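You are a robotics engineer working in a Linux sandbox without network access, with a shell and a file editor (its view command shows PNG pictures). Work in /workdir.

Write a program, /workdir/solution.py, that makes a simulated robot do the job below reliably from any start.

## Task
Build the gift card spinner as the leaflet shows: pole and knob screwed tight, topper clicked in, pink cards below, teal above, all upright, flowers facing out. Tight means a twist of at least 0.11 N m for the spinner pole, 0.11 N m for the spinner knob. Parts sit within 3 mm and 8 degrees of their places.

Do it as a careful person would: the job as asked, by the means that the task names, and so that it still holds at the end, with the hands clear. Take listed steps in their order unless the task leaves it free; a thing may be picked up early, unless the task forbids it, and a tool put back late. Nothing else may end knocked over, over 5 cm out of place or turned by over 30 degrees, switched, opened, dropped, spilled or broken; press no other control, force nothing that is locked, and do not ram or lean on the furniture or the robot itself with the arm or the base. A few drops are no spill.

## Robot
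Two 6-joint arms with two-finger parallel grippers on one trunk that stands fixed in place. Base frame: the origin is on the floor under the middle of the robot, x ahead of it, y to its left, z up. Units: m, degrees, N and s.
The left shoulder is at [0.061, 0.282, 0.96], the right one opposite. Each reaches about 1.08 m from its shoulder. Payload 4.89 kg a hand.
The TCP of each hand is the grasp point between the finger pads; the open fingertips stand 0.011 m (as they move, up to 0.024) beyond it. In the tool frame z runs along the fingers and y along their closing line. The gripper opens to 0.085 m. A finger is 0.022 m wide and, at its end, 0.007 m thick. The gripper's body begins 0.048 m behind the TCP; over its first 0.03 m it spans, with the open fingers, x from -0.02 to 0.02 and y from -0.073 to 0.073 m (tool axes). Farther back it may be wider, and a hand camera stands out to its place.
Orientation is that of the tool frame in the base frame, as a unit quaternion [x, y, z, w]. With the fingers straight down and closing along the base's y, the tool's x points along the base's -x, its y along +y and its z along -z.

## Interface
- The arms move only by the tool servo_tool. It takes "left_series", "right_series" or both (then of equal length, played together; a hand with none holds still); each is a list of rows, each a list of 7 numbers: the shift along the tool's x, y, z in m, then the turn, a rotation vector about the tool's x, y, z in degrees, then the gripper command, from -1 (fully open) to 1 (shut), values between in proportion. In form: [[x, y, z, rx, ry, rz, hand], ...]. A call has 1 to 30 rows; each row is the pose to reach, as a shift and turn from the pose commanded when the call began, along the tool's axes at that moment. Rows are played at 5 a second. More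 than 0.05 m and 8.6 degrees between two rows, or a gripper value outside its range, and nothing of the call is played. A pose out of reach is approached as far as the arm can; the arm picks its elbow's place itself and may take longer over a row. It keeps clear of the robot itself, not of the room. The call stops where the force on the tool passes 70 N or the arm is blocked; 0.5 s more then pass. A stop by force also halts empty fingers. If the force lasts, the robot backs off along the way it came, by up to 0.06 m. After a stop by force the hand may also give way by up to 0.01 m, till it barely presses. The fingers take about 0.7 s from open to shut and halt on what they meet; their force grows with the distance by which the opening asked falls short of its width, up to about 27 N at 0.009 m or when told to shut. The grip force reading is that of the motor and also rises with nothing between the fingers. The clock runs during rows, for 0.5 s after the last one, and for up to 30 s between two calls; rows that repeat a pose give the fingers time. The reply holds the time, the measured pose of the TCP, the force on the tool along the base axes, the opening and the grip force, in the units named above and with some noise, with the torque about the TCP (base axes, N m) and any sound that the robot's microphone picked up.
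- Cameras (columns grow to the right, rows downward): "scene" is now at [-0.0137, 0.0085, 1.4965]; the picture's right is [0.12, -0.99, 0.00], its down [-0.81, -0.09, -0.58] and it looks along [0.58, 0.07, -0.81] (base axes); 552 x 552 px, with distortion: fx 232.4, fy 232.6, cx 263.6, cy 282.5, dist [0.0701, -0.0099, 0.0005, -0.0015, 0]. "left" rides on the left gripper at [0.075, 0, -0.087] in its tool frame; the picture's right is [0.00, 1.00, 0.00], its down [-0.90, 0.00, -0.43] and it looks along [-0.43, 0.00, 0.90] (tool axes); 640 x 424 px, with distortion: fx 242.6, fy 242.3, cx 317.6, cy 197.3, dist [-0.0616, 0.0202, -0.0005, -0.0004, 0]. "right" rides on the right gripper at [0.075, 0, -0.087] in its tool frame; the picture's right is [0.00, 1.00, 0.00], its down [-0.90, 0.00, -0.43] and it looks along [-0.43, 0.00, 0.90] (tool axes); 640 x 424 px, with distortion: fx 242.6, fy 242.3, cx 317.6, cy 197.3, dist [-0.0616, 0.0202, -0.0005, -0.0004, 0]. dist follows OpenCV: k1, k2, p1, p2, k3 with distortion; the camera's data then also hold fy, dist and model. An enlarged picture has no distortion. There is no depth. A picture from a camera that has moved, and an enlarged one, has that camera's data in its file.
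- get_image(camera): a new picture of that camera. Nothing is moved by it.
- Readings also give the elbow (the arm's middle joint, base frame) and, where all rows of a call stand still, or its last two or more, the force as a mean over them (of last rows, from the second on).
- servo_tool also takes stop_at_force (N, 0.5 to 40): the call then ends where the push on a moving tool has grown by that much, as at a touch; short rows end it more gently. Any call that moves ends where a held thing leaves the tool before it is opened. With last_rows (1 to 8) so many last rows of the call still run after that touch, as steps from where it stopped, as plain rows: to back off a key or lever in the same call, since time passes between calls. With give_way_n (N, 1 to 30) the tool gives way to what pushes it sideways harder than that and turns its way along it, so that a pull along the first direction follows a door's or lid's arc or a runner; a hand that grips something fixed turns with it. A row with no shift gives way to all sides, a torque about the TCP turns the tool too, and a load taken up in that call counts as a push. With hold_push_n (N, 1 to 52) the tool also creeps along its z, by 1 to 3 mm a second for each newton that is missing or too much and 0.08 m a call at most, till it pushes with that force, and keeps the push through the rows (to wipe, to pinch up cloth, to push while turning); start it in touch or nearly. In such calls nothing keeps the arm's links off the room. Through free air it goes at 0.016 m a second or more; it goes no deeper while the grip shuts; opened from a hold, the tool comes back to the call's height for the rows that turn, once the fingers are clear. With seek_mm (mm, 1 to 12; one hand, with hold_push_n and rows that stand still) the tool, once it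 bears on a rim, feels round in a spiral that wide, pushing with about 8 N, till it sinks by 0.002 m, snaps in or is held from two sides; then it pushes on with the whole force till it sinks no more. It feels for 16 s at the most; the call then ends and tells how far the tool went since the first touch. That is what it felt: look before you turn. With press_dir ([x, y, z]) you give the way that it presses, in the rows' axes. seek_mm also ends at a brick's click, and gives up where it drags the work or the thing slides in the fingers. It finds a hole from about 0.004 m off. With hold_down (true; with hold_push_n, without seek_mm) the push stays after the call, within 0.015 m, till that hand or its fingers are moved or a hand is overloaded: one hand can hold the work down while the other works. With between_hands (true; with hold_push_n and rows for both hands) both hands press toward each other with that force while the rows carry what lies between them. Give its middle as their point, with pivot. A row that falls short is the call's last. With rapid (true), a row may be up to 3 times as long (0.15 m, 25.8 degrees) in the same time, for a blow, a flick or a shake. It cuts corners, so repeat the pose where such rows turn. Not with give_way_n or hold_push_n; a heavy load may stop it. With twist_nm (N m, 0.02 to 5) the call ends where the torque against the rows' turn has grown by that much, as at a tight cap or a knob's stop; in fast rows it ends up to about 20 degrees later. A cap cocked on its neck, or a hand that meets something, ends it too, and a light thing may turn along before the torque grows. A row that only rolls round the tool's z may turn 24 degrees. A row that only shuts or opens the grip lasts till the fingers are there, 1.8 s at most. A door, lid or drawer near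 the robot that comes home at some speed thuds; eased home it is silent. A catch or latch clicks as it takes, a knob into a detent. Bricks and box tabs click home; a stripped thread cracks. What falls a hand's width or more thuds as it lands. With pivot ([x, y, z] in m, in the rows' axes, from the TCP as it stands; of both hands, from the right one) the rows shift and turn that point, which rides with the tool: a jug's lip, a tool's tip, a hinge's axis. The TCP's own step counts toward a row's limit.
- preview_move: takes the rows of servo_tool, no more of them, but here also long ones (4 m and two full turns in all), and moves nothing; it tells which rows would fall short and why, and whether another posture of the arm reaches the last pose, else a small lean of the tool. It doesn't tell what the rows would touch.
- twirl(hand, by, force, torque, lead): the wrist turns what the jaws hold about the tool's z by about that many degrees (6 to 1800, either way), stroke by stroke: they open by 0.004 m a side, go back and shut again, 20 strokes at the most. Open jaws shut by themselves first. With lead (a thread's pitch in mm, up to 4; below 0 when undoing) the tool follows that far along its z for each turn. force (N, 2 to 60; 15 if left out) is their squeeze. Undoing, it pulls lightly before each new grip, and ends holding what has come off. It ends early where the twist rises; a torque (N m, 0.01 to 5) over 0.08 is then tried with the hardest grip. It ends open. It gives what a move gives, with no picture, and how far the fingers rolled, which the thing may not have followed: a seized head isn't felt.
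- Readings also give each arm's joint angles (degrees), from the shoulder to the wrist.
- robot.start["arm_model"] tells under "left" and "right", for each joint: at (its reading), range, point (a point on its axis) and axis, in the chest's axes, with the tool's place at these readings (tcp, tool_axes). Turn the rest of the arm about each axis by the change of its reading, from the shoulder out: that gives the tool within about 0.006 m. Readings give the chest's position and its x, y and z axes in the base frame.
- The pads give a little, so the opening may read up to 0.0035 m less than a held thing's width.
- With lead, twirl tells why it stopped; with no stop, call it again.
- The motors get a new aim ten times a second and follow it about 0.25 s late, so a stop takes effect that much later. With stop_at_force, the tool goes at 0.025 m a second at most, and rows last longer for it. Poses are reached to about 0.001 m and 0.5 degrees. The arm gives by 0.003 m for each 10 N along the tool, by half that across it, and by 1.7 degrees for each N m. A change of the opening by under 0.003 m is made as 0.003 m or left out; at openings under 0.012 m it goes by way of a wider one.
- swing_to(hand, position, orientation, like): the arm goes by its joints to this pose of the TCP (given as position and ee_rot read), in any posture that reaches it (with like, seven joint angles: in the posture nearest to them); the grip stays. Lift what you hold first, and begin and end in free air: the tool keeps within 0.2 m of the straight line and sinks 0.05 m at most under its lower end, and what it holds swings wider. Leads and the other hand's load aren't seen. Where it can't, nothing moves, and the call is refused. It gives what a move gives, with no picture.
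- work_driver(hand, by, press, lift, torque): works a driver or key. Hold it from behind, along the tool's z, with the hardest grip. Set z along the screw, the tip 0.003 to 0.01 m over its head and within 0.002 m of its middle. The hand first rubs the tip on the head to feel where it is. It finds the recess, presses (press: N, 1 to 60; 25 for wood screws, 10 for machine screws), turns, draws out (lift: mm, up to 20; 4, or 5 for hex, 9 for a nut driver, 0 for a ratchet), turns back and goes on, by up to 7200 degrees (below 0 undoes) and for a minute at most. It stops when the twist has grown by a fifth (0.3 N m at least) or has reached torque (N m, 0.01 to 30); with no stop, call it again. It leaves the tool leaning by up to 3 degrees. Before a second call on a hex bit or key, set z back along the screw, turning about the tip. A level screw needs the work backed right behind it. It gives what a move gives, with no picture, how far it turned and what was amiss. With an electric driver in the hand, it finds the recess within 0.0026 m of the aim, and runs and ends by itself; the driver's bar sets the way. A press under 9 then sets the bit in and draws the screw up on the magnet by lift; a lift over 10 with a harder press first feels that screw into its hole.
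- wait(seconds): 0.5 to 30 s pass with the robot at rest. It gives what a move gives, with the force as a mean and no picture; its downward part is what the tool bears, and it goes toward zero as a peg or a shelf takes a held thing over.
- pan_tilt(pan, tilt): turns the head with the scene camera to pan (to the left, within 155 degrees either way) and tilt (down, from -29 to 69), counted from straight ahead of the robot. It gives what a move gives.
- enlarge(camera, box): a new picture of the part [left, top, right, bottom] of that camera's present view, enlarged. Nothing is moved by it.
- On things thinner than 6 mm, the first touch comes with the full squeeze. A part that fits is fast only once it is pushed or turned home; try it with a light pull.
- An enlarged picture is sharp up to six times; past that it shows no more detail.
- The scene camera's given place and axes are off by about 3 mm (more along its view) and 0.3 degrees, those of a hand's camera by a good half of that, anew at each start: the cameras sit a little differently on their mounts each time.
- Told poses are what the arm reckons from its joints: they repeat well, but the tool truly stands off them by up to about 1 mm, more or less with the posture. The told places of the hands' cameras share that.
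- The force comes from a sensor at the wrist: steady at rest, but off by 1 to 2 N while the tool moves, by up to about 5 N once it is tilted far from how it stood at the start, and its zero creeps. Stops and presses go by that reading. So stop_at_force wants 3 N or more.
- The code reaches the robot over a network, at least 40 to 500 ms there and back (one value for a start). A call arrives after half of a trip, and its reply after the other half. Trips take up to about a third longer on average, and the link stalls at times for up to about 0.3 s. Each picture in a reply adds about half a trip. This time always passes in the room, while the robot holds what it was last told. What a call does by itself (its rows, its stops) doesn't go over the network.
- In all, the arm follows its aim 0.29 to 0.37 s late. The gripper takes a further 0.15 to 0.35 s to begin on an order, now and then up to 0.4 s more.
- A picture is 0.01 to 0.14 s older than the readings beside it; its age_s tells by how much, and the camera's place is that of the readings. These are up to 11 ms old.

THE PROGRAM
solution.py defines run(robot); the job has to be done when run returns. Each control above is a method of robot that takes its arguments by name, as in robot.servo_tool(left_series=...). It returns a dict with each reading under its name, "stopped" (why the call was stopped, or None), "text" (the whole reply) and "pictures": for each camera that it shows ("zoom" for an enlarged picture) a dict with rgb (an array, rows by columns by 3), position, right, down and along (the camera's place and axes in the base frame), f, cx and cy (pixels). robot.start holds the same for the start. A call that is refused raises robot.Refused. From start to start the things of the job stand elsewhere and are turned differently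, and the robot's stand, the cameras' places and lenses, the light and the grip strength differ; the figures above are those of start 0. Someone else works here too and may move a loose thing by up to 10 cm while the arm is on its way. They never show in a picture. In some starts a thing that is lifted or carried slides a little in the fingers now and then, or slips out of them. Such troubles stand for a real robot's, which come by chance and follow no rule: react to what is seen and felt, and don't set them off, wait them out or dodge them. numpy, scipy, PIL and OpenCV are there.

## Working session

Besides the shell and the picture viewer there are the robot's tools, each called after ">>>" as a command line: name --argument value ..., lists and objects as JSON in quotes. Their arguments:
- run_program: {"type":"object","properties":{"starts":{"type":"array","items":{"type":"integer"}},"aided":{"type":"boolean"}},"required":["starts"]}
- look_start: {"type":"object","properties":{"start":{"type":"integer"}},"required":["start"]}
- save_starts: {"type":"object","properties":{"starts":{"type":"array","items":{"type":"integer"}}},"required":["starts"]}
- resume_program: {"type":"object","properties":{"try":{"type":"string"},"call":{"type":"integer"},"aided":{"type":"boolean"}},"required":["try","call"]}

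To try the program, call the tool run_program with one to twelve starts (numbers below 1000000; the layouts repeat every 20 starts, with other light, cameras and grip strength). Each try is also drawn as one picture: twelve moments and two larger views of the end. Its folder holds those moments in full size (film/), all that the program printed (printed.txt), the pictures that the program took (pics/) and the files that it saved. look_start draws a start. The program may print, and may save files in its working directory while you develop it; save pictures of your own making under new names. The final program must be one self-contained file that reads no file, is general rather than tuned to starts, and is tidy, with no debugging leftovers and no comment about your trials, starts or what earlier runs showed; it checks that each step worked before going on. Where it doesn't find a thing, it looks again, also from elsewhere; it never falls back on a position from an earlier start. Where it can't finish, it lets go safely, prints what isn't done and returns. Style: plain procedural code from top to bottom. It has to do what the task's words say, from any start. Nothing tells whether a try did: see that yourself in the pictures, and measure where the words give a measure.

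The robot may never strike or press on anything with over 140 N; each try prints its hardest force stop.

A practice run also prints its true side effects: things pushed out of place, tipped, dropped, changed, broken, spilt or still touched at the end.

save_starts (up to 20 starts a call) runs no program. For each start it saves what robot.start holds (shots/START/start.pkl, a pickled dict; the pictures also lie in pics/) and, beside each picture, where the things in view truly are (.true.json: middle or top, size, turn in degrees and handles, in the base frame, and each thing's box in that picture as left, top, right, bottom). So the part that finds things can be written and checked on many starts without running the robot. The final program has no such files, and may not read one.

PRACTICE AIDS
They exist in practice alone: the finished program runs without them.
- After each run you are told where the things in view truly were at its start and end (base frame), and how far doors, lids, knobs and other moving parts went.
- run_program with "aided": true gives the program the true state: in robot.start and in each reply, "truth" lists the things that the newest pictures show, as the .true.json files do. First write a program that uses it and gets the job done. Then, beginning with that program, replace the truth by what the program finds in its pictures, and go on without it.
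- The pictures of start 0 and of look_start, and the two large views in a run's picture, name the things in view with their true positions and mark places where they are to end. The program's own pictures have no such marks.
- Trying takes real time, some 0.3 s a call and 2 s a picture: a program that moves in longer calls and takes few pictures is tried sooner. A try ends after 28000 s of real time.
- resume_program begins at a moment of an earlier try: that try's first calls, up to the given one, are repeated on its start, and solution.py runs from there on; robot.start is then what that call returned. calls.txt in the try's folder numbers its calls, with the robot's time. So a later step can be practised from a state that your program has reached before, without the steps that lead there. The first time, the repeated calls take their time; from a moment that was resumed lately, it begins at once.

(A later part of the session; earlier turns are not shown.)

```bash
cd /workdir && cat src/a_head.py src/b_models.py src/c_aview.py src/c_fit.py
```

```text
"""Builds the gift card spinner: ring, carousel, pole, pink cards, carousel, knob, teal cards, topper.

Every part is a small 3-D model whose edges are fitted to the hand cameras' pictures, on the table,
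in the fingers and on the spinner. Moves are checked against the arms' reach and against all things
seen. Lengths are in m, angles in degrees, poses are 4 x 4 matrices in the base frame.
"""
import functools
import itertools

import cv2
import numpy as np
from scipy import ndimage
from scipy.spatial import ConvexHull, cKDTree
from scipy.spatial.transform import Rotation
from scipy.special import expit

TABLE = 0.74
HANDS = {"left": 1, "right": -1}
X, Y, Z = np.eye(3)
WIDE = 0.085

# What the program knows: the robot, its last reading, the things and obstacles seen, and each hand's state.
STATE = {}


class Trouble(Exception):
    """A step did not work; the text says what was seen or felt."""


# ---------------------------------------------------------------- poses

def turn(axis, angle):
    return cv2.Rodrigues(np.radians(angle) * np.asarray(axis, float))[0]


def frame(position=(0, 0, 0), axes=np.eye(3)):
    pose = np.eye(4)
    pose[:3, :3], pose[:3, 3] = axes, position
    return pose


def apply(pose, points):
    return np.asarray(points) @ pose[:3, :3].T + pose[:3, 3]


def inverse(pose):
    return frame(-pose[:3, :3].T @ pose[:3, 3], pose[:3, :3].T)


def wrap(angle, period=360):
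    return (angle + period / 2) % period - period / 2


def heading(direction):
    return np.degrees(np.arctan2(direction[1], direction[0]))


def apart(a, b):
    return np.hypot(a[0] - b[0], a[1] - b[1])


def tool_pose(position, yaw=0, pitch=0):
    """The jaws close level; with pitch above 0 the fingers lean away from the camera's side."""
    return frame(position, turn(Z, yaw) @ turn(Y, 180 - pitch))


def tool_angles(pose):
    yaw = wrap(heading(pose[:3, 1]) - 90)
    return yaw, np.degrees(np.arctan2(pose[:3, 2] @ turn(Z, yaw) @ X, -pose[2, 2]))


# ---------------------------------------------------------------- models of the things

# The materials, and how much a step in brightness counts at their outlines beside a step in colour.
COLOURS = {"grey": 0.6, "white": 0.5, "black": 0.6, "pink": 0.3, "teal": 0.3, "brown": 0.12, "pale": 1.0}


def edge_samples(start, end, face_a, face_b, sharp, colour):
    """Points along an edge, with its direction, the normals of its two faces and the length that each stands for."""
    length = np.linalg.norm(end - start)
    count = max(1, round(length / 0.003))
    return [[*(start + (end - start) * share), *(end - start) / length, *face_a, *face_b, sharp, length / count,
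             list(COLOURS).index(colour)] for share in (np.arange(count) + 0.5) / count]


def convex(colour, corners):
    hull = ConvexHull(corners)
    normals, samples = hull.equations[:, :3], []
    for i, (triangle, neighbours) in enumerate(zip(hull.simplices, hull.neighbors)):
        for k, j in enumerate(neighbours):
            if j > i and normals[i] @ normals[j] < 0.9999:
                start, end = hull.points[np.delete(triangle, k)]
                samples += edge_samples(start, end, normals[i], normals[j], normals[i] @ normals[j] < 0.5, colour)
    return {"planes": np.unique(hull.equations.round(7), axis=0), "corners": hull.points[hull.vertices],
            "samples": samples, "colour": colour}


def circle(radius, height, count=24):
    angles = np.linspace(0, 2 * np.pi, count, endpoint=False)
    radius *= 3 / (2 + np.cos(angles[1] / 2))
    return np.c_[radius * np.cos(angles), radius * np.sin(angles), np.full(count, height)]


def rod(colour, radius, low, high, bevel_low=0.0, bevel_high=0.0):
    rings = {(radius - bevel_low, low), (radius, low + bevel_low), (radius, high - bevel_high),
             (radius - bevel_high, high)}
    return convex(colour, np.vstack([circle(*ring, 64 if radius > 0.05 else 24) for ring in sorted(rings)]))


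def slab(colour, depth, width, low, high, pose=np.eye(4), flare=0.0):
    return convex(colour, apply(pose, [(i * (depth + more) / 2, j * (width + more) / 2, z) for i in (-1, 1)
                                       for j in (-1, 1) for z, more in ((low, 0), (high, flare))]))


def model(pieces, period=360, probe_step=0.007):
    """The period is the turn about its z after which the thing has the same shape; 0 if it is round.
    Its edges serve to fit it to pictures; its probes and planes serve to measure gaps."""
    samples = np.vstack([piece["samples"] for piece in pieces])
    points, solids = samples[:, :3], [piece["planes"] for piece in pieces]
    probes = np.vstack([points[np.unique(np.floor(points / probe_step), axis=0, return_index=True)[1]]]
                       + [piece["corners"][::1 + len(piece["corners"]) // 24] for piece in pieces])
    low, high = points.min(0), points.max(0)
    return {"points": points, "along": samples[:, 3:6], "face_a": samples[:, 6:9], "face_b": samples[:, 9:12],
            "sharp": samples[:, 12] > 0, "length": samples[:, 13], "colour": samples[:, 14].astype(int),
            "pieces": pieces, "solids": solids, "planes": np.vstack(solids), "probes": probes,
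            "starts": np.cumsum([0] + [len(planes) for planes in solids[:-1]]), "period": period,
            "middle": (low + high) / 2, "radius": np.linalg.norm(points - (low + high) / 2, axis=1).max()}


def distances(shape, pose, points):
    """How far the points are outside a shape, at least; below 0 inside."""
    heights = apply(inverse(pose), points) @ shape["planes"][:, :3].T + shape["planes"][:, 3]
    return np.maximum.reduceat(heights, shape["starts"], axis=1).min(1)


def gap(shape_a, pose_a, shape_b, pose_b):
    rough = (np.linalg.norm(apply(pose_a, shape_a["middle"]) - apply(pose_b, shape_b["middle"]))
             - shape_a["radius"] - shape_b["radius"])
    if rough > 0.03:
        return rough
    return min(distances(shape_a, pose_a, apply(pose_b, shape_b["probes"])).min(),
               distances(shape_b, pose_b, apply(pose_a, shape_a["probes"])).min())


POCKETS = [frame(axes=turn(Z, 90 * i)) @ frame([0.0517, 0, 0]) for i in range(4)]
MODELS = {
    "foot": model([rod("brown", 0.0735, 0.005, 0.016, 0, 0.002), rod("grey", 0.005, 0.016, 0.0625),
                   rod("grey", 0.004, 0.0625, 0.075, 0, 0.0014)], 0),
    "carousel": model([rod("black", 0.012, 0, 0.034), slab("black", 0.0138, 0.091, 0, 0.004),
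                       slab("black", 0.091, 0.0138, 0, 0.004)]
                      + [slab("black", 0.0124, 0.063, 0, 0.026, pocket, 0.0013) for pocket in POCKETS], 90),
    "pink": model([slab("pink", 0.0057, 0.0557, 0, 0.076)], 180),
    "teal": model([slab("teal", 0.0057, 0.0557, 0, 0.076)], 180),
    "topper": model([slab("white", 0.0066, 0.0555, 0.02, 0.055), rod("pale", 0.007, 0.0145, 0.02),
                     rod("pale", 0.0028, 0.001, 0.0145, 0.002)], 180),
    "ring": model([rod("white", 0.0149, 0, 0.012, 0.0005, 0.0005)], 0),
    "pole": model([rod("pale", 0.0124, 0, 0.08), rod("grey", 0.005, 0.08, 0.1145),
                   rod("grey", 0.004, 0.1145, 0.127, 0, 0.0014)], 0),
    "block": model([slab("brown", 0.044, 0.044, 0, 0.022)], 90),
    "knob": model([rod("brown", 0.0138, 0, 0.036, 0.0006, 0.0006)], 0),
}
SLOT = model([slab("pale", 0.046, 0.08, -0.008, 0), slab("pale", 0.014, 0.065, 0, 0.016)])
CARDS = ("pink", "teal")
COUNTS = {"foot": 1, "carousel": 2, "pink": 4, "teal": 4, "topper": 1, "ring": 1, "pole": 1, "block": 1, "knob": 1}

# The ways in which a thing can rest: its turn about its y, the height of its origin over the table, the turn about
# the vertical after which it looks the same, and the colour and height of the section by which it is searched for.
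STANCES = {
    "foot": [(0, 0, 0, "brown", 0.012)],
    "carousel": [(0, 0, 90, "black", 0.02)],
    "pink": [(0, 0.008, 180, "pink", 0.06), (90, 0.003, 180, "pink", 0.003)],
    "teal": [(0, 0.008, 180, "teal", 0.06), (90, 0.003, 180, "teal", 0.003)],
    "topper": [(96, 0.0085, 360, "white", 0.005)],
    "ring": [(0, 0, 0, "white", 0.008), (90, 0.015, 180, "white", 0.015)],
    "pole": [(0, 0, 0, "pale", 0.04), (90, 0.0125, 360, "grey", 0.0125)],
    "block": [(0, 0, 90, "brown", 0.015)],
    "knob": [(90, 0.014, 180, "brown", 0.014), (0, 0, 0, "brown", 0.02)],
}


def finger_tip(opening):
    """How far the fingertips stand beyond the TCP."""
    return np.sqrt(0.05715 ** 2 - (opening / 2 - 0.005) ** 2) - 0.0328


@functools.cache
def hand_model(millimetres):
    """The gripper at an opening, in the tool frame. The last two pieces, neck and camera, are never in view."""
    inner, tip = millimetres / 2000, finger_tip(millimetres / 1000)
    pad = [(inner, tip - 0.04), (inner + 0.018, tip - 0.04), (inner + 0.0075, tip), (inner, tip)]
    links = [(0.004, -0.08), (0.06, -0.08), (max(0.062, inner + 0.031), -0.055), (inner + 0.022, tip - 0.034),
             (inner + 0.007, tip - 0.034)]
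    palm = [(0, -0.085), (0.038, -0.085), (0.038, -0.048), (0, -0.048)]
    pieces = [convex("black", [(x, side * y, z) for y, z in section for x in (-half, half)])
              for section, half in ((pad, 0.011), (links, 0.02), (palm, 0.02)) for side in (1, -1)]
    camera = frame([0.075, 0, -0.087], turn(Y, -25.6))
    return model(pieces + [rod("black", 0.04, -0.22, -0.078), slab("black", 0.048, 0.048, -0.03, 0.003, camera)],
                 probe_step=0.05)


# ---------------------------------------------------------------- pictures

def colour_maps(image):
    """How much each pixel looks like each material. The image is divided by the table's colour."""
    logs = np.log(cv2.GaussianBlur(image, (0, 0), 0.8) + 0.03)
    light, red, blue = logs.mean(2), logs[..., 0] - logs[..., 1], logs[..., 2] - logs[..., 1]
    grey = expit((blue - 0.15) / 0.03) * expit((red + 0.45) / 0.04) * expit((-0.02 - red) / 0.03)
    return {"grey": grey, "white": grey * expit((light - 0.25) / 0.08), "black": grey * expit(-(light + 0.1) / 0.1),
            "pink": expit((red - 0.08) / 0.03) * expit((blue - 0.3) / 0.04), "teal": expit((-0.5 - red) / 0.05),
            "brown": expit((red - 0.06) / 0.02) * expit((0.22 - blue) / 0.03),
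            "pale": expit((0.1 - np.abs(red)) / 0.03) * expit((0.18 - np.abs(blue + 0.03)) / 0.03)}


def aim(view, camera):
    view["pose"], view["into"] = camera, inverse(camera)


def make_view(picture, tool, opening, table_colour=None):
    rgb = picture["rgb"].astype(np.float32)
    view = {"f": picture["f"], "centre": np.array([picture["cx"], picture["cy"]]), "tool": tool,
            "hand": (hand_model(round(opening * 1000))["solids"][:-2], tool), "image": rgb}
    view["told"] = frame(picture["position"], Rotation.from_matrix(
        np.transpose([picture["right"], picture["down"], picture["along"]])).as_matrix())
    aim(view, view["told"])
    columns, rows = np.meshgrid(np.arange(0, rgb.shape[1] + 4, 4), np.arange(0, rgb.shape[0] + 4, 4))
    rays = np.c_[(np.c_[columns.ravel(), rows.ravel()] - view["centre"]) / view["f"], np.ones(rows.size)]
    covered = hidden(apply(view["pose"], rays), view["pose"][:3, 3], *view["hand"]).reshape(rows.shape)
    view["past fingers"] = np.float32(~ndimage.binary_dilation(covered))
    if table_colour is None:
        table_colour = np.median(rgb[rgb[..., 0] > 1.25 * rgb[..., 2]], axis=0)
    view.update(table_colour=table_colour, image=rgb / table_colour)
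    view["colours"] = colour_maps(view["image"])
    return view


# ---------------------------------------------------------------- fitting models to pictures

def project(view, points):
    local = apply(view["into"], points)
    return local[..., :2] * (view["f"] / np.maximum(local[..., 2:], 0.01)) + view["centre"]


def lookup(image, pixels):
    """The image's values at pixels, given as rows by columns by (u, v)."""
    return cv2.remap(image, pixels.astype(np.float32), None, cv2.INTER_LINEAR, borderMode=cv2.BORDER_REPLICATE)


def in_picture(view, pixels, border=3):
    return np.all((pixels > border) & (pixels < np.array(view["image"].shape[1::-1]) - 1 - border), axis=-1)


def hidden(points, eye, solids, pose=np.eye(4), behind=False):
    """Which points have one of the solids before them (or, with behind, anywhere on their line of sight)."""
    back = inverse(pose)
    eye = apply(back, eye)
    rays = apply(back, points) - eye
    result = np.zeros(len(rays), bool)
    limit = 9 if behind else 1 - 0.001 / np.linalg.norm(rays, axis=1)
    for planes in solids:
        rates = planes[:, :3] @ rays.T + 1e-12
        shares = -(planes @ [*eye, 1] + 0.0001)[:, None] / rates
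        enter = np.where(rates < 0, shares, 0).max(0)
        result |= (enter < np.where(rates > 0, shares, 9).min(0)) & (enter < limit)
    return result


def outline(shape, pose, view, others=()):
    """The model's edges that the view can show: points, directions, outward normals, lengths, on the rim or not."""
    eye = apply(inverse(pose), view["pose"][:3, 3])
    sight = eye - shape["points"]
    sight /= np.linalg.norm(sight, axis=1)[:, None]
    facing_a, facing_b = np.sum(shape["face_a"] * sight, 1), np.sum(shape["face_b"] * sight, 1)
    contour = (facing_a > 0) != (facing_b > 0)
    keep = np.flatnonzero(contour | shape["sharp"] & (facing_a > 0.1) & (facing_b > 0.1))
    keep = keep[~hidden(shape["points"][keep], eye, shape["solids"])]
    points = apply(pose, shape["points"][keep])
    seen = in_picture(view, project(view, points))
    for solids, place in (view["hand"], *others):
        if seen.any():
            seen[seen] = ~hidden(points[seen], view["pose"][:3, 3], solids, place)
    keep, points = keep[seen], points[seen]
    out = np.cross(shape["along"][keep], sight[keep])
    foreshortening = np.linalg.norm(out, axis=1) + 1e-9
    out *= (np.sign(np.sum(out * (shape["face_a"] + shape["face_b"])[keep], 1) + 1e-9) / foreshortening)[:, None]
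    rim = contour[keep] & ~hidden(shape["points"][keep] + 0.0015 * out, eye, shape["solids"], behind=True)
    return {"points": points, "along": shape["along"][keep] @ pose[:3, :3].T, "out": out @ pose[:3, :3].T,
            "length": shape["length"][keep] * foreshortening, "rim": rim, "colour": shape["colour"][keep]}


def edge_profiles(edges, view, offsets):
    """How much the picture looks like each edge, at each offset along the edge's normal."""
    across = edges["points"][:, None] + offsets[:, None] * edges["out"][:, None]
    pixels = [project(view, across + slide * edges["along"][:, None] * edges["length"][:, None, None])
              for slide in (0, -0.4, -0.2, 0.2, 0.4)]
    colours = sum(lookup(view["image"], p) for p in pixels) / len(pixels)
    light = colours.mean(2)
    light_weight = np.where(edges["rim"], np.array(list(COLOURS.values()))[edges["colour"]], 1)
    colours -= ((1 - light_weight[:, None]) * light)[..., None]
    pixel = np.linalg.norm(edges["points"].mean(0) - view["pose"][:3, 3]) / view["f"]
    step = offsets[1] - offsets[0]
    width = max(1.2 * pixel, 0.0003, 0.8 * step) / step
    slope = np.linalg.norm(ndimage.gaussian_filter1d(colours, width, axis=1, order=1), axis=2) * width
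    level = 0.25 + ndimage.gaussian_filter1d(light, 3 * width, axis=1)
    strength = slope / (slope + level * (0.01 + 0.02 * light_weight[:, None]))
    strength *= (slope / (ndimage.maximum_filter1d(slope, 2 * int(2 * width) + 1, axis=1) + 1e-6)) ** 3
    likeness = sum(lookup(view["colours"][colour], pixels[0]) * (edges["colour"] == i)[:, None]
                   for i, colour in enumerate(COLOURS) if i in edges["colour"])
    gap = int(max(2.5 * pixel, 0.001) / step + 1)
    inside, outside = (ndimage.shift(likeness, (0, way * gap), order=0, mode="nearest") for way in (1, -1))
    return strength * np.where(edges["rim"][:, None], 0.3 + 0.7 * inside * (1 - 0.5 * outside), 0.6)


def moved(pose, middle, motion):
    """The pose after a shift (motion[:3]) and a turn about the middle (motion[3:], in radians)."""
    axes = cv2.Rodrigues(np.array(motion[3:]))[0]
    return frame(middle + motion[:3] - axes @ middle, axes) @ pose


def shift(direction, span):
    return np.r_[span * np.asarray(direction), 0, 0, 0]


def twist(axis, span):
    return np.r_[0, 0, 0, np.radians(span) * np.asarray(axis)]


def solve_edges(profiles, offsets, rates, weights, amounts, widths):
    """The amounts of motion that bring the edges onto the nearest peaks in their profiles."""
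    before, level, after = profiles[:, :-2], profiles[:, 1:-1], profiles[:, 2:]
    rows, columns = np.nonzero((level > before) & (level >= after) & (level > 0.05))
    before, level, after = before[rows, columns], level[rows, columns], after[rows, columns]
    peaks = offsets[columns + 1] + (offsets[1] - offsets[0]) * (after - before) / (4 * level - 2 * (before + after))
    for width in widths:
        misses = peaks - rates[rows] @ amounts
        near = level ** 2 * np.exp(-0.5 * (misses / width) ** 2)
        trust = weights[rows] * near ** 2 / (np.bincount(rows, near)[rows] + 1e-9)
        pulls = rates[rows].T * trust
        amounts = amounts + np.linalg.solve(pulls @ rates[rows] + 1e-10 * np.eye(len(amounts)), pulls @ misses)
    return amounts


def fit(shape, pose, views, freedoms, others=(), rounds=3):
    """Moves the model within the freedoms (shifts and twists) onto the pictures. Gives its pose and a mark, 0 to 1."""
    freedoms, span = np.array(freedoms), 1.0
    for _ in range(rounds):
        middle = apply(pose, shape["middle"])
        parts = [(view, outline(shape, pose, view, others)) for view in views]
        parts = [(view, edges) for view, edges in parts if len(edges["points"]) > 5]
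        if not parts:
            return pose, 0.0
        rates = np.vstack([np.c_[edges["out"], np.cross(edges["points"] - middle, edges["out"])] @ freedoms.T
                           for _, edges in parts])
        weights = np.concatenate([edges["length"] for _, edges in parts])
        weights /= weights.sum()
        reach = span * np.linalg.norm(rates, axis=1).max() + 0.002
        offsets = np.linspace(-reach, reach, 81)
        step = offsets[1] - offsets[0]
        profiles = np.vstack([edge_profiles(edges, view, offsets) for view, edges in parts])
        ticks = np.linspace(-span, span, {1: 41, 2: 31, 3: 13, 4: 7}.get(len(freedoms), 5))
        trials = np.stack(np.meshgrid(*[ticks] * len(freedoms)), -1).reshape(-1, len(freedoms))
        blur = max(0.3 * (ticks[1] - ticks[0]) * np.linalg.norm(rates, axis=1).mean(), step)
        columns = np.clip(np.rint(trials @ rates.T / step + 40), 0, 80).astype(int)
        marks = ndimage.gaussian_filter1d(profiles, blur / step, axis=1)[np.arange(len(rates)), columns] @ weights
        best = trials[np.argmax(marks * (1 - 0.03 * np.sum((trials / span) ** 2, 1)))]
        widths = np.geomspace(2 * blur, max(step, 0.0003), 10)
        best = solve_edges(profiles, offsets, rates, weights, best, widths)
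        pose, span = moved(pose, middle, best @ freedoms), span / 3
    columns = np.clip(np.rint(rates @ best / step + 40), 0, 80).astype(int)
    profiles = ndimage.maximum_filter1d(profiles, 2 * int(0.0004 / step) + 1, axis=1)
    return pose, float(profiles[np.arange(len(rates)), columns] @ weights)


def mounting_error(views, places):
    """The correction of a camera's mounting that makes the foot's places in these views agree, and what is left."""
    rows, sides = [np.c_[np.diag([0.1] * 3 + [0.06] * 3), np.zeros((6, 2))]], [np.zeros(6)]
    for view, place in zip(views, places):
        axes, local = view["pose"][:3, :3], apply(view["into"], place)
        sight = axes @ local / np.linalg.norm(local)
        trust = np.eye(3) - 0.7 * np.outer(sight, sight)
        rows.append(trust @ np.c_[axes, axes @ np.cross(np.eye(3), local).T, -np.eye(3)[:, :2]])
        sides.append(trust @ (TABLE * Z - place))
    rows, sides = np.vstack(rows), np.concatenate(sides)
    solution = np.linalg.lstsq(rows, sides, rcond=None)[0]
    return moved(np.eye(4), np.zeros(3), solution[:6]), np.abs(rows @ solution - sides)[6:].max()
```

```bash
cd /workdir && cat src/d_search.py src/d_track.py src/e_reach.py
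```

```text
# ---------------------------------------------------------------- searching pictures for things

CELL = 0.003
SIGN_MIDDLE = 0.038 * Z
GRID = np.stack(np.meshgrid(np.arange(0.36, 1.25, CELL), np.arange(-0.75, 0.75, CELL), indexing="ij"), -1)


def colour_chart(views, colour, height):
    """For each cell of the grid, at a height over the table: how much its views show the colour, and how many do."""
    points = np.dstack([GRID, np.full(GRID.shape[:2], TABLE + height)])
    total, count = np.zeros((2, *GRID.shape[:2]), np.float32)
    for view in views:
        pixels = project(view, points)
        seen = in_picture(view, pixels) & (lookup(view["past fingers"], pixels / 4) > 0.99)
        total += seen * lookup(view["colours"][colour], pixels)
        count += seen
    return total / np.maximum(count, 1), count


def pillar_chart(views):
    """For each cell of the grid: how much the views show upright edges on both sides of a pole that stands there."""
    total, count = np.zeros((2, *GRID.shape[:2]), np.float32)
    for view in views:
        light = cv2.GaussianBlur(view["image"].mean(2), (0, 0), 1.2)
        slope = np.dstack(np.gradient(light)[::-1]) / (light[..., None] + 0.2)
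        rays = np.dstack(np.indices(light.shape)[::-1]) - project(view, view["pose"][:3, 3] - Z)
        rays /= np.linalg.norm(rays, axis=2, keepdims=True) + 1e-9
        across, along = np.abs(rays[..., 0] * slope[..., 1] - rays[..., 1] * slope[..., 0]), np.sum(rays * slope, 2)
        edges = cv2.dilate(np.float32(across / (across + 3 * np.abs(along) + 0.015)), np.ones((3, 3)))
        sideways = (GRID - view["pose"][:2, 3]) @ turn(Z, 90)[:2, :2]
        sideways /= np.linalg.norm(sideways, axis=2, keepdims=True) + 1e-9
        sides, seen = np.zeros((2, *GRID.shape[:2])), True
        for side, height in itertools.product((0, 1), np.linspace(0.012, 0.076, 5)):
            points = np.dstack([GRID + (side - 0.5) * 0.025 * sideways, np.full(GRID.shape[:2], TABLE + height)])
            pixels = project(view, points)
            seen &= in_picture(view, pixels) & (lookup(view["past fingers"], pixels / 4) > 0.99)
            sides[side] += lookup(edges, pixels) / 5
        total += seen * np.sqrt(sides[0] * sides[1]) * lookup(view["colours"]["pale"], project(
            view, np.dstack([GRID, np.full(GRID.shape[:2], TABLE + 0.05)])))
        count += seen
    return total / (count + 0.5)


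def resting(kind, stance, place, yaw):
    """The pose of a thing that rests on the table with its middle over the place."""
    axes = turn(Z, yaw) @ turn(Y, stance[0])
    return frame([*(place[:2] - (axes @ MODELS[kind]["middle"])[:2]), TABLE + stance[1]], axes)


def middle_of(kind, pose):
    return apply(pose, MODELS[kind]["middle"])


def template(kind, stance, yaw):
    """The thing's section less the band round it, each with the weight 1."""
    cells = int(MODELS[kind]["radius"] / CELL) + 6
    ticks = CELL * np.arange(-cells, cells + 1)
    points = np.array([(x, y, TABLE + stance[4]) for x in ticks for y in ticks])
    points = apply(inverse(resting(kind, stance, np.zeros(2), yaw)), points)
    inside = np.any([(points @ piece["planes"][:, :3].T + piece["planes"][:, 3]).max(1) < 0.0005
                     for piece in MODELS[kind]["pieces"] if piece["colour"] == stance[3]], axis=0)
    steps = ndimage.distance_transform_edt(~inside.reshape(len(ticks), -1))
    band = (steps > 2) & (steps <= 5)
    return np.float32((steps == 0) / inside.sum() - band / band.sum())


def candidates(kind, stance, views, allowed, most):
    """The poses at which the pictures' colours are most like the thing's section."""
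    yaws = np.arange(0, stance[2] or 1, 10)
    if stance[3] == "pale":
        scores = pillar_chart(views)[None]
    else:
        chart, count = colour_chart(views, *stance[3:])
        scores = np.array([cv2.filter2D(chart, -1, template(kind, stance, yaw)) for yaw in yaws]) * (count > 0)
    best = scores.max(0) * allowed
    peaks = np.argwhere((best == ndimage.maximum_filter(best, 9)) & (best > 0.12))
    peaks = sorted(map(tuple, peaks), key=lambda cell: -best[cell])[:most]
    return [resting(kind, stance, GRID[cell], yaws[scores[:, cell[0], cell[1]].argmax()]) for cell in peaks]


def spins(kind, pose):
    """Whether the thing, in this pose, looks the same however it is turned about the vertical."""
    return MODELS[kind]["period"] == 0 and abs(pose[2, 2]) > 0.9


def level_freedoms(kind, pose, reach, swing):
    return [shift(X, reach), shift(Y, reach)] + ([] if spins(kind, pose) else [twist(Z, swing)])


def occluders(things, slots, place):
    """The solids of those things and holders' slots that stand near enough to hide the place."""
    bodies = [(MODELS[thing["kind"]], thing["pose"]) for thing in things] + [(SLOT, slot) for slot in slots]
    return [(shape["solids"], pose) for shape, pose in bodies if apart(pose[:3, 3], place) < 0.16]


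def overlap(kind, pose, thing, slack):
    """Whether a thing at this pose would share room with another."""
    return (gap(MODELS[kind], pose, MODELS[thing["kind"]], thing["pose"]) < -slack
            or np.linalg.norm(middle_of(kind, pose) - middle_of(thing["kind"], thing["pose"])) < 0.015)


def solidity(kind, pose, views):
    """1 less the share of the thing's place in which the pictures show bare table."""
    piece, shares = MODELS[kind]["pieces"][0], [0.0]
    points = np.array([(a + b) / 2 for a, b in itertools.combinations(piece["corners"][::1 + len(piece["corners"]) // 9], 2)])
    points = apply(pose, 0.8 * points + 0.2 * points.mean(0))
    points = points[points[:, 2] > min(TABLE + 0.04, points[:, 2].mean())]
    for view in views if piece["colour"] != "pale" else ():
        pixels = project(view, points)
        shares.append(np.mean(lookup(view["colours"]["pale"], pixels[None])[0] * in_picture(view, pixels)))
    return 1 - max(shares)


def search(kind, views, known, allowed=True, stances=None):
    """The matches of a kind of thing on the table, other than the things known; the best first."""
    matches = []
    for stance in stances or STANCES[kind]:
        for pose in candidates(kind, stance, views, allowed, 2 * COUNTS[kind] + 4):
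            if any(overlap(kind, pose, thing, 0.006) for thing in known):
                continue
            middle = middle_of(kind, pose)
            near = [view for view in views if in_picture(view, project(view, middle), 10)
                    and not hidden(middle[None], view["pose"][:3, 3], *view["hand"])[0]]
            near = sorted(near, key=lambda view: apart(view["pose"][:3, 3], middle))[:3]
            for start in [pose] + [moved(pose, apply(pose, SIGN_MIDDLE), twist(Z, 180))] * (kind == "topper"):
                others = occluders(known, [start] * (kind in CARDS and stance[0] == 0), middle)
                pose, mark = fit(MODELS[kind], start, near, level_freedoms(kind, start, 0.008, 12), others)
                mark *= (solidity(kind, pose, near) if kind in CARDS else 1) * (1 if stance is STANCES[kind][0] else 0.9)
                matches.append({"kind": kind, "pose": pose, "mark": mark, "state": "loose"})
    found = []
    for match in sorted(matches, key=lambda match: -match["mark"]):
        if not any(overlap(kind, match["pose"], thing, 0.002) for thing in known + found):
            found.append(match)
    return found


def find_boards(views):
    """Large light things, such as the leaflet on its easel, as solids that lean away from the robot."""
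    light = colour_chart(views, "grey", 0)[0] - colour_chart(views, "black", 0)[0]
    patches, count = ndimage.label(ndimage.binary_opening(light > 0.4, iterations=3))
    boards = []
    for i in range(count):
        points = GRID[patches == i + 1]
        if len(points) * CELL ** 2 > 0.005:
            rim = cv2.approxPolyDP(cv2.convexHull(np.float32(points)), 0.005, True)[:, 0]
            corners = [(x + lean, y, z) for x, y in rim for lean, z in ((0, TABLE), (0.05, TABLE + 0.28))]
            boards.append((model([convex("white", corners)], probe_step=0.02), np.eye(4)))
    return boards


# ---------------------------------------------------------------- keeping track of things

# The marks above which a thing counts as found in a survey, and as seen in a close picture.
FOUND, SEEN = 0.22, 0.36


def among(thing, things):
    return any(thing is other for other in things)


def things_that_are(state, *kinds):
    """The things that are "loose", "held" or "built" in, of these kinds or of any."""
    return [thing for thing in STATE["things"] if thing["state"] == state and thing["kind"] in (kinds or COUNTS)]


def measure(things, views, freedoms):
    """Fits the things, as one body, to the pictures and moves them so if they are there. Gives the mark."""
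    pose, shape = things[0]["pose"], MODELS[things[0]["kind"]]
    if len(things) > 1:
        shape = model([convex(piece["colour"], apply(inverse(pose) @ thing["pose"], piece["corners"]))
                       for thing in things for piece in MODELS[thing["kind"]]["pieces"]])
    others = occluders([thing for thing in STATE["things"] if not among(thing, things)], STATE["slots"], pose[:3, 3])
    found, mark = fit(shape, pose, views, freedoms, others)
    if mark > SEEN:
        for thing in things:
            thing["pose"] = found @ inverse(pose) @ thing["pose"]
    return mark


def seam_strengths(pose, view):
    """How plainly the knob shows its seam where it is to be, 20 mm from the threaded end, and 20 mm from the other."""
    facing = heading(apply(inverse(pose), view["pose"][:3, 3]))
    heights = np.linspace(0.012, 0.024, 81)
    points = [[turn(Z, facing + angle) @ [0.0138, 0, height] for height in heights] for angle in range(-50, 51, 2)]
    light = lookup(view["image"], project(view, apply(pose, points))).mean(2)
    line = np.abs(ndimage.uniform_filter1d(light - ndimage.median_filter(light, (1, 13)), 7, axis=0)).mean(0)
    return [line[np.abs(heights - height) < 0.0013].max() for height in (0.02, 0.016)]


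def flower_on(pose, view):
    """The share of the card's nearer face that the flower takes up, and the height of the flower's middle."""
    side = np.sign(apply(inverse(pose), view["pose"][:3, 3])[0])
    heights = np.linspace(0.02, 0.064, 30)
    points = [[(0.003 * side, y, z) for z in heights] for y in np.linspace(-0.018, 0.018, 25)]
    logs = np.log(lookup(view["image"], project(view, apply(pose, points))) + 0.03)
    hue = logs[..., 0] - logs[..., 1]
    petals = np.abs(hue - np.median(hue[[0, -1]])) > 0.25
    return side, petals.mean(), petals.sum(0) @ heights / max(petals.sum(), 1)


def put_right_way_round(thing, view):
    """Checks in a close picture which end or face of the thing is which. Tells whether it had been mistaken."""
    kind, pose = thing["kind"], thing["pose"]
    if kind == "knob":
        here, there = seam_strengths(pose, view)
        other_way = pose @ frame(0.036 * Z, turn(Y, 180)) if there > here else None
    elif kind in CARDS:
        side, share, _ = flower_on(pose, view)
        other_way = pose @ frame(axes=turn(Z, 180)) if (share > 0.28) != (side > 0) else None
    elif kind == "topper":
        fits = [fit(MODELS[kind], start, [view], level_freedoms(kind, pose, 0.008, 8))
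                for start in (pose, moved(pose, apply(pose, SIGN_MIDDLE), twist(Z, 180)))]
        other_way = fits[1][0] if fits[1][1] > fits[0][1] else None
    else:
        other_way = None
    if other_way is not None:
        thing["pose"] = other_way
    return other_way is not None


# ---------------------------------------------------------------- reach and clearance

MOST_STRETCH, MOST_ROLL, ROOM = 0.811, 171, 0.02


def arm_base(hand):
    return np.array([0.06, 0.42 * HANDS[hand], 0.96])


def arm_shape(hand, tool):
    """For a pose of the tool: points along the forearm and wrist, the arm's stretch, and the wrist's roll."""
    side, wrist = HANDS[hand], tool[:3, 3] - 0.242 * tool[:3, 2]
    swing = np.degrees(np.arcsin(0.131 / max(apart(wrist, arm_base(hand)), 0.14)))
    across = turn(Z, heading(wrist - arm_base(hand)) + side * swing) @ Y
    link = np.cross(tool[:3, 2], across)
    link /= np.linalg.norm(link)
    shoulder, knuckle = arm_base(hand) - 0.131 * side * across, wrist - 0.1 * link
    stretch = np.linalg.norm(knuckle - shoulder)
    chord, share = (knuckle - shoulder) / stretch, (0.425 ** 2 - 0.392 ** 2 + stretch ** 2) / (2 * stretch)
    elbow = shoulder + share * chord + np.sqrt(max(0.425 ** 2 - share ** 2, 0)) * np.cross(chord, across)
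    offset = 0.124 * side * across
    points = np.vstack([np.linspace(elbow, knuckle, 9) + offset, knuckle + offset / 2, knuckle, wrist])
    return points, stretch, np.degrees(np.arctan2(link @ tool[:3, 1], -link @ tool[:3, 0]))


def reaches(hand, tool, spare=0.0):
    _, stretch, roll = arm_shape(hand, tool)
    return 0.2 < stretch < MOST_STRETCH - spare and abs(roll) < MOST_ROLL - 600 * spare


def within_reach(hand, tool, spare=0.005):
    """The pose, drawn toward the arm's base as far as it has to be."""
    tool = tool.copy()
    for _ in range(60):
        if arm_shape(hand, tool)[1] > MOST_STRETCH - spare:
            tool[:3, 3] -= turn(Z, heading(tool[:3, 3] - arm_base(hand))) @ (0.005 * X)
    return tool


def obstacles(but=()):
    return (STATE["boards"] + [(SLOT, slot) for slot in STATE["slots"]]
            + [(MODELS[thing["kind"]], thing["pose"]) for thing in STATE["things"]
               if thing["state"] != "held" and not among(thing, but)])


def clearance(hand, tool, opening, around, load=None):
    """The least gap between the obstacles and the arm, the hand and its load (a shape and its pose in the tool)."""
    arm = arm_shape(hand, tool)[0]
    bodies = [(hand_model(round(opening * 1000)), tool)] + ([(load[0], tool @ load[1])] if load else [])
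    gaps = [arm[:, 2].min() - 0.058 - TABLE]
    for shape, pose in around:
        gaps += [gap(*body, shape, pose) for body in bodies]
        if np.linalg.norm(arm - apply(pose, shape["middle"]), axis=1).min() < shape["radius"] + 0.09:
            gaps.append(distances(shape, pose, arm).min() - 0.052)
    return min(gaps)


def height_over_table(shape, pose):
    return apply(pose, shape["probes"])[:, 2].min() - TABLE


def between(hand, start, end, step=0.045, swing=8.0):
    """Poses from one to another that set out and arrive gently; the wrist turns the way that its range allows."""
    yaws = [tool_angles(pose)[0] for pose in (start, end)]
    roll = arm_shape(hand, start)[2] - arm_shape(hand, end)[2]
    yaw = roll + wrap(yaws[1] - yaws[0] - roll)
    rest = Rotation.from_matrix(start[:3, :3].T @ turn(Z, -yaw) @ end[:3, :3]).as_rotvec()
    way = end[:3, 3] - start[:3, 3]
    rows = max(np.linalg.norm(way) / step, (abs(yaw) + np.degrees(np.linalg.norm(rest))) / swing)
    count = int(1.3 * rows) + 1
    shares = np.arange(1, count + 1) / count
    shares -= 0.29 * np.sin(2 * np.pi * shares) / (2 * np.pi)
    return [frame(start[:3, 3] + share * way, turn(Z, share * yaw) @ start[:3, :3] @ cv2.Rodrigues(share * rest)[0])
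            for share in shares]


def route(hand, start, goal, opening, load):
    """Poses that lead to the goal: straight if there is room, else up, across as low as there is room, and down.
    On the way across the fingers point straight down if they have to."""
    around, shape = obstacles(), hand_model(round(opening * 1000))

    def free(stops, margin):
        return all(arm_shape(hand, pose)[1] < MOST_STRETCH + 0.003
                   and clearance(hand, pose, opening, around, load) > margin
                   and min(height_over_table(shape, pose), height_over_table(load[0], pose @ load[1]) if load else 1)
                   > min(margin, 0.015) for leg in itertools.pairwise(stops) for pose in between(hand, *leg, 0.02, 10))

    if free([start, goal], ROOM):
        return between(hand, start, goal)
    margins = [min(most, 0.6 * clearance(hand, pose, opening, around, load) - 0.002)
               for pose, most in ((start, 0.001), (goal, ROOM))]
    for height in np.arange(max(start[2, 3], goal[2, 3]), 1.25, 0.015):
        up, down = (within_reach(hand, frame([*pose[:2, 3], height], pose[:3, :3]), 0.002) for pose in (start, goal))
        upright = [within_reach(hand, tool_pose(pose[:3, 3], tool_angles(pose)[0]), 0.002) for pose in (up, down)]
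        for across in ([up, down], [up, *upright, down]):
            if free(across, ROOM) and free([start, up], margins[0]) and free([down, goal], margins[1]):
                return (between(hand, start, up, 0.03) + [up]
                        + [pose for leg in itertools.pairwise(across) for pose in between(hand, *leg)]
                        + [down] + between(hand, down, goal, 0.025))
    raise Trouble(f"the {hand} hand finds no free way")
```

```bash
cd /workdir && cat src/f_move.py src/g_survey.py src/h_plan.py
```

```text
# ---------------------------------------------------------------- moving and looking

def call(control, **arguments):
    reply = getattr(STATE["robot"], control)(**arguments)
    if "left_position" in reply:
        STATE["reading"] = reply
    return reply


def tool_of(hand):
    reading = STATE["reading"]
    return frame(reading[hand + "_position"], Rotation.from_quat(reading[hand + "_ee_rot"]).as_matrix())


def width_of(hand):
    return min(STATE["reading"][hand + "_grip_width"], WIDE)


def load_of(hand):
    """The shape of what the hand holds, and its pose in the tool frame."""
    for thing in things_that_are("held"):
        if thing["hand"] == hand:
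            return MODELS[thing["kind"]], thing["held"]
    return None


def play(hand, poses, **options):
    """Moves the tool through the poses. Gives the reason if the robot stopped on the way."""
    start, command = tool_of(hand), 1 - 2 * STATE[hand]["opening"] / WIDE
    while poses:
        count = 30 if len(poses) <= 23 else 20
        steps = [inverse(start) @ pose for pose in poses[:count]]
        rows = [[*step[:3, 3], *Rotation.from_matrix(step[:3, :3]).as_rotvec(degrees=True), command] for step in steps]
        stopped = call("servo_tool", **{hand + "_series": np.array(rows).tolist()}, **options)["stopped"]
        if stopped:
            return stopped
        start, poses = poses[:count][-1], poses[count:]
    return None


def follow(hand, poses):
    """Moves through the poses and comes to rest at the last."""
    stopped = play(hand, poses + poses[-1:] * 2) if poses else None
    if stopped:
        raise Trouble(f"the {hand} hand was stopped: {stopped}")
    if poses and np.linalg.norm(tool_of(hand)[:3, 3] - poses[-1][:3, 3]) > 0.012:
        raise Trouble(f"the {hand} hand fell short of its goal")


def glide(hand, goal, step=0.03):
    follow(hand, between(hand, tool_of(hand), goal, step))


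def creep(hand, goal, force=5):
    """Moves slowly toward the goal. Gives the reason if the tool met something on the way."""
    start = tool_of(hand)
    rows = int(np.linalg.norm(goal[:3, 3] - start[:3, 3]) / 0.003) + 1
    return play(hand, [frame(place, goal[:3, :3]) for place in np.linspace(start[:3, 3], goal[:3, 3], rows + 1)[1:]]
                + [goal], stop_at_force=force)


def travel(hand, goal):
    other = "left" if hand == "right" else "right"
    if apart(tool_of(other)[:3, 3], parking(other)[:3, 3]) > 0.02 and not np.allclose(goal, parking(hand)):
        travel(other, parking(other))
    follow(hand, route(hand, tool_of(hand), goal, width_of(hand), load_of(hand)))


def parking(hand):
    return tool_pose([0.42, 0.5 * HANDS[hand], 1.08])


def set_opening(hand, opening):
    STATE[hand]["opening"] = min(opening, WIDE)
    play(hand, [tool_of(hand)])


def raised(pose, height):
    return frame(height * Z) @ pose


def camera_of(picture):
    axes = np.transpose([picture["right"], picture["down"], picture["along"]])
    return frame(picture["position"], Rotation.from_matrix(axes).as_matrix())


def look(hand, points=None):
    """An enlarged picture that takes in the points, or all that is seen before the fingers."""
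    state, box = STATE[hand], [106, 0, 534, 284]
    if points is not None:
        pixels = project({**state["lens"], "into": inverse(tool_of(hand) @ state["camera"])}, points)
        middle = np.clip((pixels.min(0) + pixels.max(0)) / 2, [54, 36], [586, 388])
        half = np.maximum(0.55 * np.ptp(pixels, axis=0) + 12, [54, 36])
        box = [int(value) for value in np.clip([*middle - half, *middle + half], 0, [640, 424] * 2)]
    picture = call("enlarge", camera=hand, box=box)["pictures"]["zoom"]
    view = make_view(picture, tool_of(hand), width_of(hand), state["table colour"])
    view["side"], state["table colour"] = hand, view["table_colour"]
    aim(view, view["told"] @ state["correction"])
    return view


def look_at(hand, *things):
    for thing in things_that_are("held"):
        thing["pose"] = tool_of(thing["hand"]) @ thing["held"]
    return look(hand, np.vstack([apply(thing["pose"], MODELS[thing["kind"]]["probes"]) for thing in things]))


# ---------------------------------------------------------------- getting to know the table

# Where the left hand stands to survey the table (x, y, yaw, pitch); the right hand stands opposite.
LOOKOUTS = [(0.6, 0.08, 0, 0), (0.58, 0.36, 0, 5), (0.78, 0.34, 0, 5), (0.8, 0.38, -130, 0), (0.75, 0.1, -50, 0)]


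def view_from(hand, x, y, yaw=0, pitch=0, height=1.08):
    tool = within_reach(hand, tool_pose([x, y * HANDS[hand], height], yaw * HANDS[hand], pitch))
    while clearance(hand, tool, WIDE, obstacles()) < ROOM and tool[0, 3] > 0.4:
        tool[0, 3] -= 0.01
    travel(hand, tool)
    return look(hand)


def survey(variant):
    """Pictures of the whole table, taken from other places for each variant."""
    views = []
    for hand in HANDS:
        set_opening(hand, WIDE)
        views += [view_from(hand, x - 0.04 * variant, y + 0.07 * variant, yaw + 25 * variant, pitch)
                  for x, y, yaw, pitch in LOOKOUTS]
    return views


def calibrate(hand, foot):
    """Finds how the hand's camera truly sits, from pictures of the foot with the wrist turned and raised."""
    ahead, views, places = heading(foot["pose"][:3, 3] - arm_base(hand)), [], []
    for yaw, height in ((-90, 1.03), (-90, 0.92), (0, 0.92), (90, 0.92), (90, 1.03)):
        tool = within_reach(hand, tool_pose([*foot["pose"][:2, 3], height], ahead + yaw), 0.02)
        while clearance(hand, tool, WIDE, obstacles()) < 0.015 and tool[0, 3] > 0.5:
            tool[0, 3] -= 0.01
        travel(hand, tool)
        views.append(look_at(hand, foot))
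        pose, mark = fit(MODELS["foot"], foot["pose"], views[-1:], [shift(axis, 0.009) for axis in (X, Y, Z)])
        if mark < 0.42:
            return False
        places.append(pose[:3, 3])
    correction, rest = mounting_error(views, places)
    if rest < 0.002:
        STATE[hand]["correction"] = STATE[hand]["correction"] @ correction
    return rest < 0.002


def get_bearings():
    for hand in HANDS:
        for attempt in range(4):
            views = [view_from(hand, 0.66 + 0.04 * attempt, 0.06 + 0.05 * attempt), view_from(hand, 0.76, 0.1, 0, 10)]
            STATE["boards"] = find_boards(views)
            feet = search("foot", views, [])
            if feet and feet[0]["mark"] > 0.3 and calibrate(hand, feet[0]):
                break
        else:
            raise Trouble("the foot is not to be found")


def missing():
    kinds = [thing["kind"] for thing in STATE["things"]]
    return {kind: count - kinds.count(kind) for kind, count in COUNTS.items() if kinds.count(kind) < count}


def forget(thing):
    STATE["things"] = [other for other in STATE["things"] if other is not thing]


def search_area():
    """The cells of the grid that an arm reaches and that no board covers."""
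    cells = np.c_[GRID.reshape(-1, 2), np.full(GRID[..., 0].size, TABLE + 0.001)]
    area = np.min([np.linalg.norm(cells - arm_base(hand), axis=1) for hand in HANDS], axis=0) < 1.1
    for board in STATE["boards"]:
        area &= distances(*board, cells) > 0
    return area.reshape(GRID.shape[:2])


def take_stock():
    """Surveys the table, from more places if need be, till each thing that is missing has been found."""
    known, views = list(STATE["things"]), []
    for variant in (0, 1, -1):
        if not missing():
            break
        views += survey(variant)
        STATE["things"], STATE["boards"] = list(known), find_boards(views)
        for kind, count in missing().items():
            matches = search(kind, views, STATE["things"], search_area())[:count]
            STATE["things"] += [match for match in matches if match["mark"] > FOUND]
    for card in things_that_are("loose", *CARDS):
        if not among(card, known) and card["pose"][2, 2] > 0.9:
            card["pose"] = card["pose"] @ frame(axes=turn(Z, 180 * (card["pose"][0, 0] > 0)))
            STATE["slots"].append(card["pose"])
    if set(missing()) - {"block"}:
        raise Trouble("not to be found: " + ", ".join(missing()))
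    if STATE["table"] is None:
        STATE["table"] = ConvexHull(footprints(obstacles()[len(STATE["boards"]):])).equations


def begin(robot):
    STATE.update(robot=robot, reading=robot.start, things=[], boards=[], slots=[], table=None)
    for hand in HANDS:
        picture = robot.start["pictures"][hand]
        STATE[hand] = {"opening": WIDE, "table colour": None, "correction": np.eye(4),
                       "lens": {"f": picture["f"], "centre": np.array([picture["cx"], picture["cy"]])},
                       "camera": inverse(tool_of(hand)) @ camera_of(picture)}


# ---------------------------------------------------------------- planning how to carry a thing

# For each kind of thing: the height on its z at which the pads take it, and its width there.
GRIPS = {"foot": (0.048, 0.01), "carousel": (0.027, 0.024), "pink": (0.066, 0.056), "teal": (0.066, 0.056),
         "topper": (0.042, 0.0555), "ring": (0.0155, 0.03), "pole": (0.074, 0.025), "knob": (0.024, 0.028)}
# For each part: how far it slides from its first touch to its seat, how much of that is screwed or pressed,
# and by how much the fingers may lean while they put it in.
FITTINGS = {"ring": (0.059, 0, 0), "carousel": (0.047, 0, 0), "pole": (0.012, 0.005, 0), "knob": (0.012, 0.007, 0),
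            "pink": (0.022, 0, 50), "teal": (0.022, 0, 50), "topper": (0.014, 0.004, 65)}
SLACK = 0.016


def fingertips(kind, tool):
    """The height of the lowest corner of the fingertips, when they hold the thing."""
    return apply(tool, [(x, 0, finger_tip(GRIPS[kind][1])) for x in (-0.011, 0.011)])[:, 2].min()


def grip_pose(kind, pose, yaw, pitch):
    height, width = GRIPS[kind]
    tool = tool_pose(apply(pose, height * Z), yaw, pitch) @ frame((0.012 - finger_tip(width)) * Z)
    return raised(tool, max(0, TABLE + 0.0015 - fingertips(kind, tool)))


def rise_over(kind, pose, tool):
    """How far the tool has to rise for the fingertips to be over the thing."""
    return apply(pose, MODELS[kind]["probes"])[:, 2].max() + 0.012 - fingertips(kind, tool)


def strain(hand, tool, rise):
    """A cost for how hard the pose is on the arm; infinite if it, or the pose that much over it, is out of reach."""
    if not (reaches(hand, tool, 0.004) and reaches(hand, raised(tool, rise), 0.004)):
        return np.inf
    _, stretch, roll = arm_shape(hand, tool)
    return (tool_angles(tool)[1] / 30) ** 2 + (roll / 170) ** 4 + (stretch / 0.8) ** 12


def crowding(hand, tool, kind, around):
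    room = min(clearance(hand, tool, GRIPS[kind][1] + SLACK, around), 0.03)
    return 0.02 / room if room > 0.002 else np.inf


def grips_for(thing):
    """The grips that can be had on the thing as it is: cost, hand, and the tool's pose in the thing's frame.
    A lying thing may be taken a little askew, for the closing jaws turn it straight."""
    kind, pose = thing["kind"], thing["pose"]
    if thing["state"] == "held":
        return [(0, thing["hand"], inverse(thing["held"]))]
    step, grips = MODELS[kind]["period"] or (30 if spins(kind, pose) else 180), []
    around, fingers = obstacles([thing]), hand_model(round(1000 * (GRIPS[kind][1] + SLACK)))
    skews = (0, -15, 15) if pose[2, 2] < 0.9 else (0,)
    for yaw, skew, pitch in itertools.product(range(0, 360, step), skews, range(-60, 41, 10)):
        tool = grip_pose(kind, pose, heading(pose[:3, 1]) - 90 + yaw + skew, pitch)
        if gap(fingers, tool, MODELS[kind], pose) > 0.002:
            for hand in HANDS:
                cost = strain(hand, tool, rise_over(kind, pose, tool)) + abs(skew) / 2
                cost += crowding(hand, tool, kind, around) if cost < np.inf else 0
                grips += [(cost, hand, inverse(pose) @ tool)] * int(cost < np.inf)
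    return grips


def best_way(thing, grips, goals):
    """The cheapest way to take the thing to one of the goals with one grip; its cost is infinite if there is none.
    A goal is the thing that it is to sit on, or None for the table, and the pose relative to that."""
    kind, ways = thing["kind"], []
    for (cost, hand, grip), (host, seat) in itertools.product(grips, goals):
        tool = (host["pose"] if host else np.eye(4)) @ seat @ grip
        least, most = (-FITTINGS[kind][2] - 9, FITTINGS[kind][2] + 9) if host else (-65, 45)
        if abs(tool[2, 1]) < 0.1 and least < tool_angles(tool)[1] < most and fingertips(kind, tool) > TABLE:
            rise = FITTINGS[kind][0] + 0.012 if host else 0.03
            ways.append({"cost": cost + strain(hand, tool, rise), "thing": thing, "hand": hand, "grip": grip,
                         "host": host, "seat": seat, "rise": rise, "tool": tool})
    best, around = {"cost": np.inf}, obstacles([thing])
    for way in sorted(ways, key=lambda way: way["cost"]):
        if way["cost"] + 0.6 >= best["cost"]:
            break
        way["cost"] += crowding(way["hand"], way["tool"], kind, around)
        best = cheapest([best, way])
    return best


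def cheapest(ways):
    return min(ways, key=lambda way: way["cost"], default={"cost": np.inf})


def footprints(bodies):
    return np.vstack([apply(pose, shape["probes"])[:, :2] for shape, pose in bodies])


def table_cells():
    """Places that are surely on the table, for they lie among the things that stood on it; and by how far."""
    cells = GRID[::3, ::3].reshape(-1, 2)
    inset = -(cells @ STATE["table"][:, :2].T + STATE["table"][:, 2]).max(1)
    return cells[inset > 0.015], inset[inset > 0.015]


def free_spots(thing, reserved):
    """A few places within easy reach where the thing has room, the best first."""
    (cells, inset), radius = table_cells(), np.linalg.norm(MODELS[thing["kind"]]["probes"][:, :2], axis=1).max()
    room = cKDTree(footprints(obstacles([thing]) + reserved)).query(cells)[0] - radius
    reach = np.min([np.linalg.norm(cells - arm_base(hand)[:2], axis=1) for hand in HANDS], axis=0)
    worth = (np.minimum(room, 0.08) + np.minimum(inset, 0.05) - 0.5 * np.maximum(reach - 0.74, 0)
             - 0.08 * np.linalg.norm(cells - thing["pose"][:2, 3], axis=1))
    worth[(room < max(0.018, 0.045 - radius)) | (reach > 0.84) | (reach < 0.5)] = -np.inf
    spots = []
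    while len(spots) < 8 and worth.max() > -np.inf:
        spots.append(cells[worth.argmax()])
        worth[np.linalg.norm(cells - spots[-1], axis=1) < 0.06] = -np.inf
    return spots


def places_to_rest(thing, reserved):
    """For one spot after another: groups of like goals, and the goals that stand there. Cards go into empty slots."""
    kind = thing["kind"]
    if kind in CARDS:
        yield [[(None, slot @ frame(axes=turn(Z, yaw)))] for slot in STATE["slots"] for yaw in (0, 180)
               if all(apart(slot[:3, 3], card["pose"][:3, 3]) > 0.03 for card in things_that_are("loose", *CARDS))], []
        return
    for spot in free_spots(thing, reserved):
        goals = [(None, resting(kind, stance, spot, yaw)) for stance in STANCES[kind] for yaw in range(0, 360, 30)]
        standing = [goal for goal in goals if goal[1][2, 2] > 0.9]
        yield [standing] + [[goal] for goal in goals if goal[1][2, 2] < 0.9], standing


def cost_from(thing, pose, onward, standing):
    """What it would cost to take the thing from this pose to an onward goal, or first to stand it up."""
    now = dict(thing)
    thing.update(pose=pose, state="loose")
    grips = grips_for(thing)
    costs = [best_way(thing, grips, onward)["cost"], 100]
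    if pose[2, 2] < 0.9:
        costs.append(best_way(thing, grips, standing)["cost"] + 15)
    thing.update(now)
    return min(costs)


def way_to_table(thing, onward=(), reserved=()):
    """The best way to set the thing down with room round it, so that it can go on to the onward goals."""
    grips, best = grips_for(thing), {"cost": np.inf}
    for groups, standing in places_to_rest(thing, list(reserved)):
        for way in (best_way(thing, grips, goals) for goals in groups):
            if onward and way["cost"] < best["cost"]:
                way["cost"] += cost_from(thing, way["seat"], onward, standing)
            best = cheapest([best, way])
        if best["cost"] < 15:
            break
    if best["cost"] == np.inf:
        raise Trouble(f"no hand can take the {thing['kind']} anywhere")
    return best


def place_for_foot(foot):
    """The nearest place at which both arms reach all round the spinner, and the loose parts that are in its way."""
    cells, inset = table_cells()
    cells, inset = np.vstack([foot["pose"][:2, 3], cells]), np.r_[1, inset]
    parts = things_that_are("loose", "carousel", "ring", "pole", "knob", "topper")
    in_way = np.array([np.linalg.norm(cells - middle_of(part["kind"], part["pose"])[:2], axis=1)
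                       < (0.15 if part["kind"] == "carousel" else 0.122) for part in parts])
    reach = np.max([np.linalg.norm(cells - arm_base(hand)[:2], axis=1) for hand in HANDS], axis=0)
    room = cKDTree(footprints(obstacles([foot, *parts]))).query(cells)[0]
    cost = (np.linalg.norm(cells - cells[0], axis=1) + 0.2 * in_way.sum(0) + 20 * np.maximum(reach - 0.8, 0)
            + 100 * np.maximum(0.095 - room, 0) + 8 * np.maximum(0.06 - inset, 0))
    cost[0] -= 0.12
    best = cost.argmin()
    return cells[best], [part for part, flags in zip(parts, in_way) if flags[best]]
```

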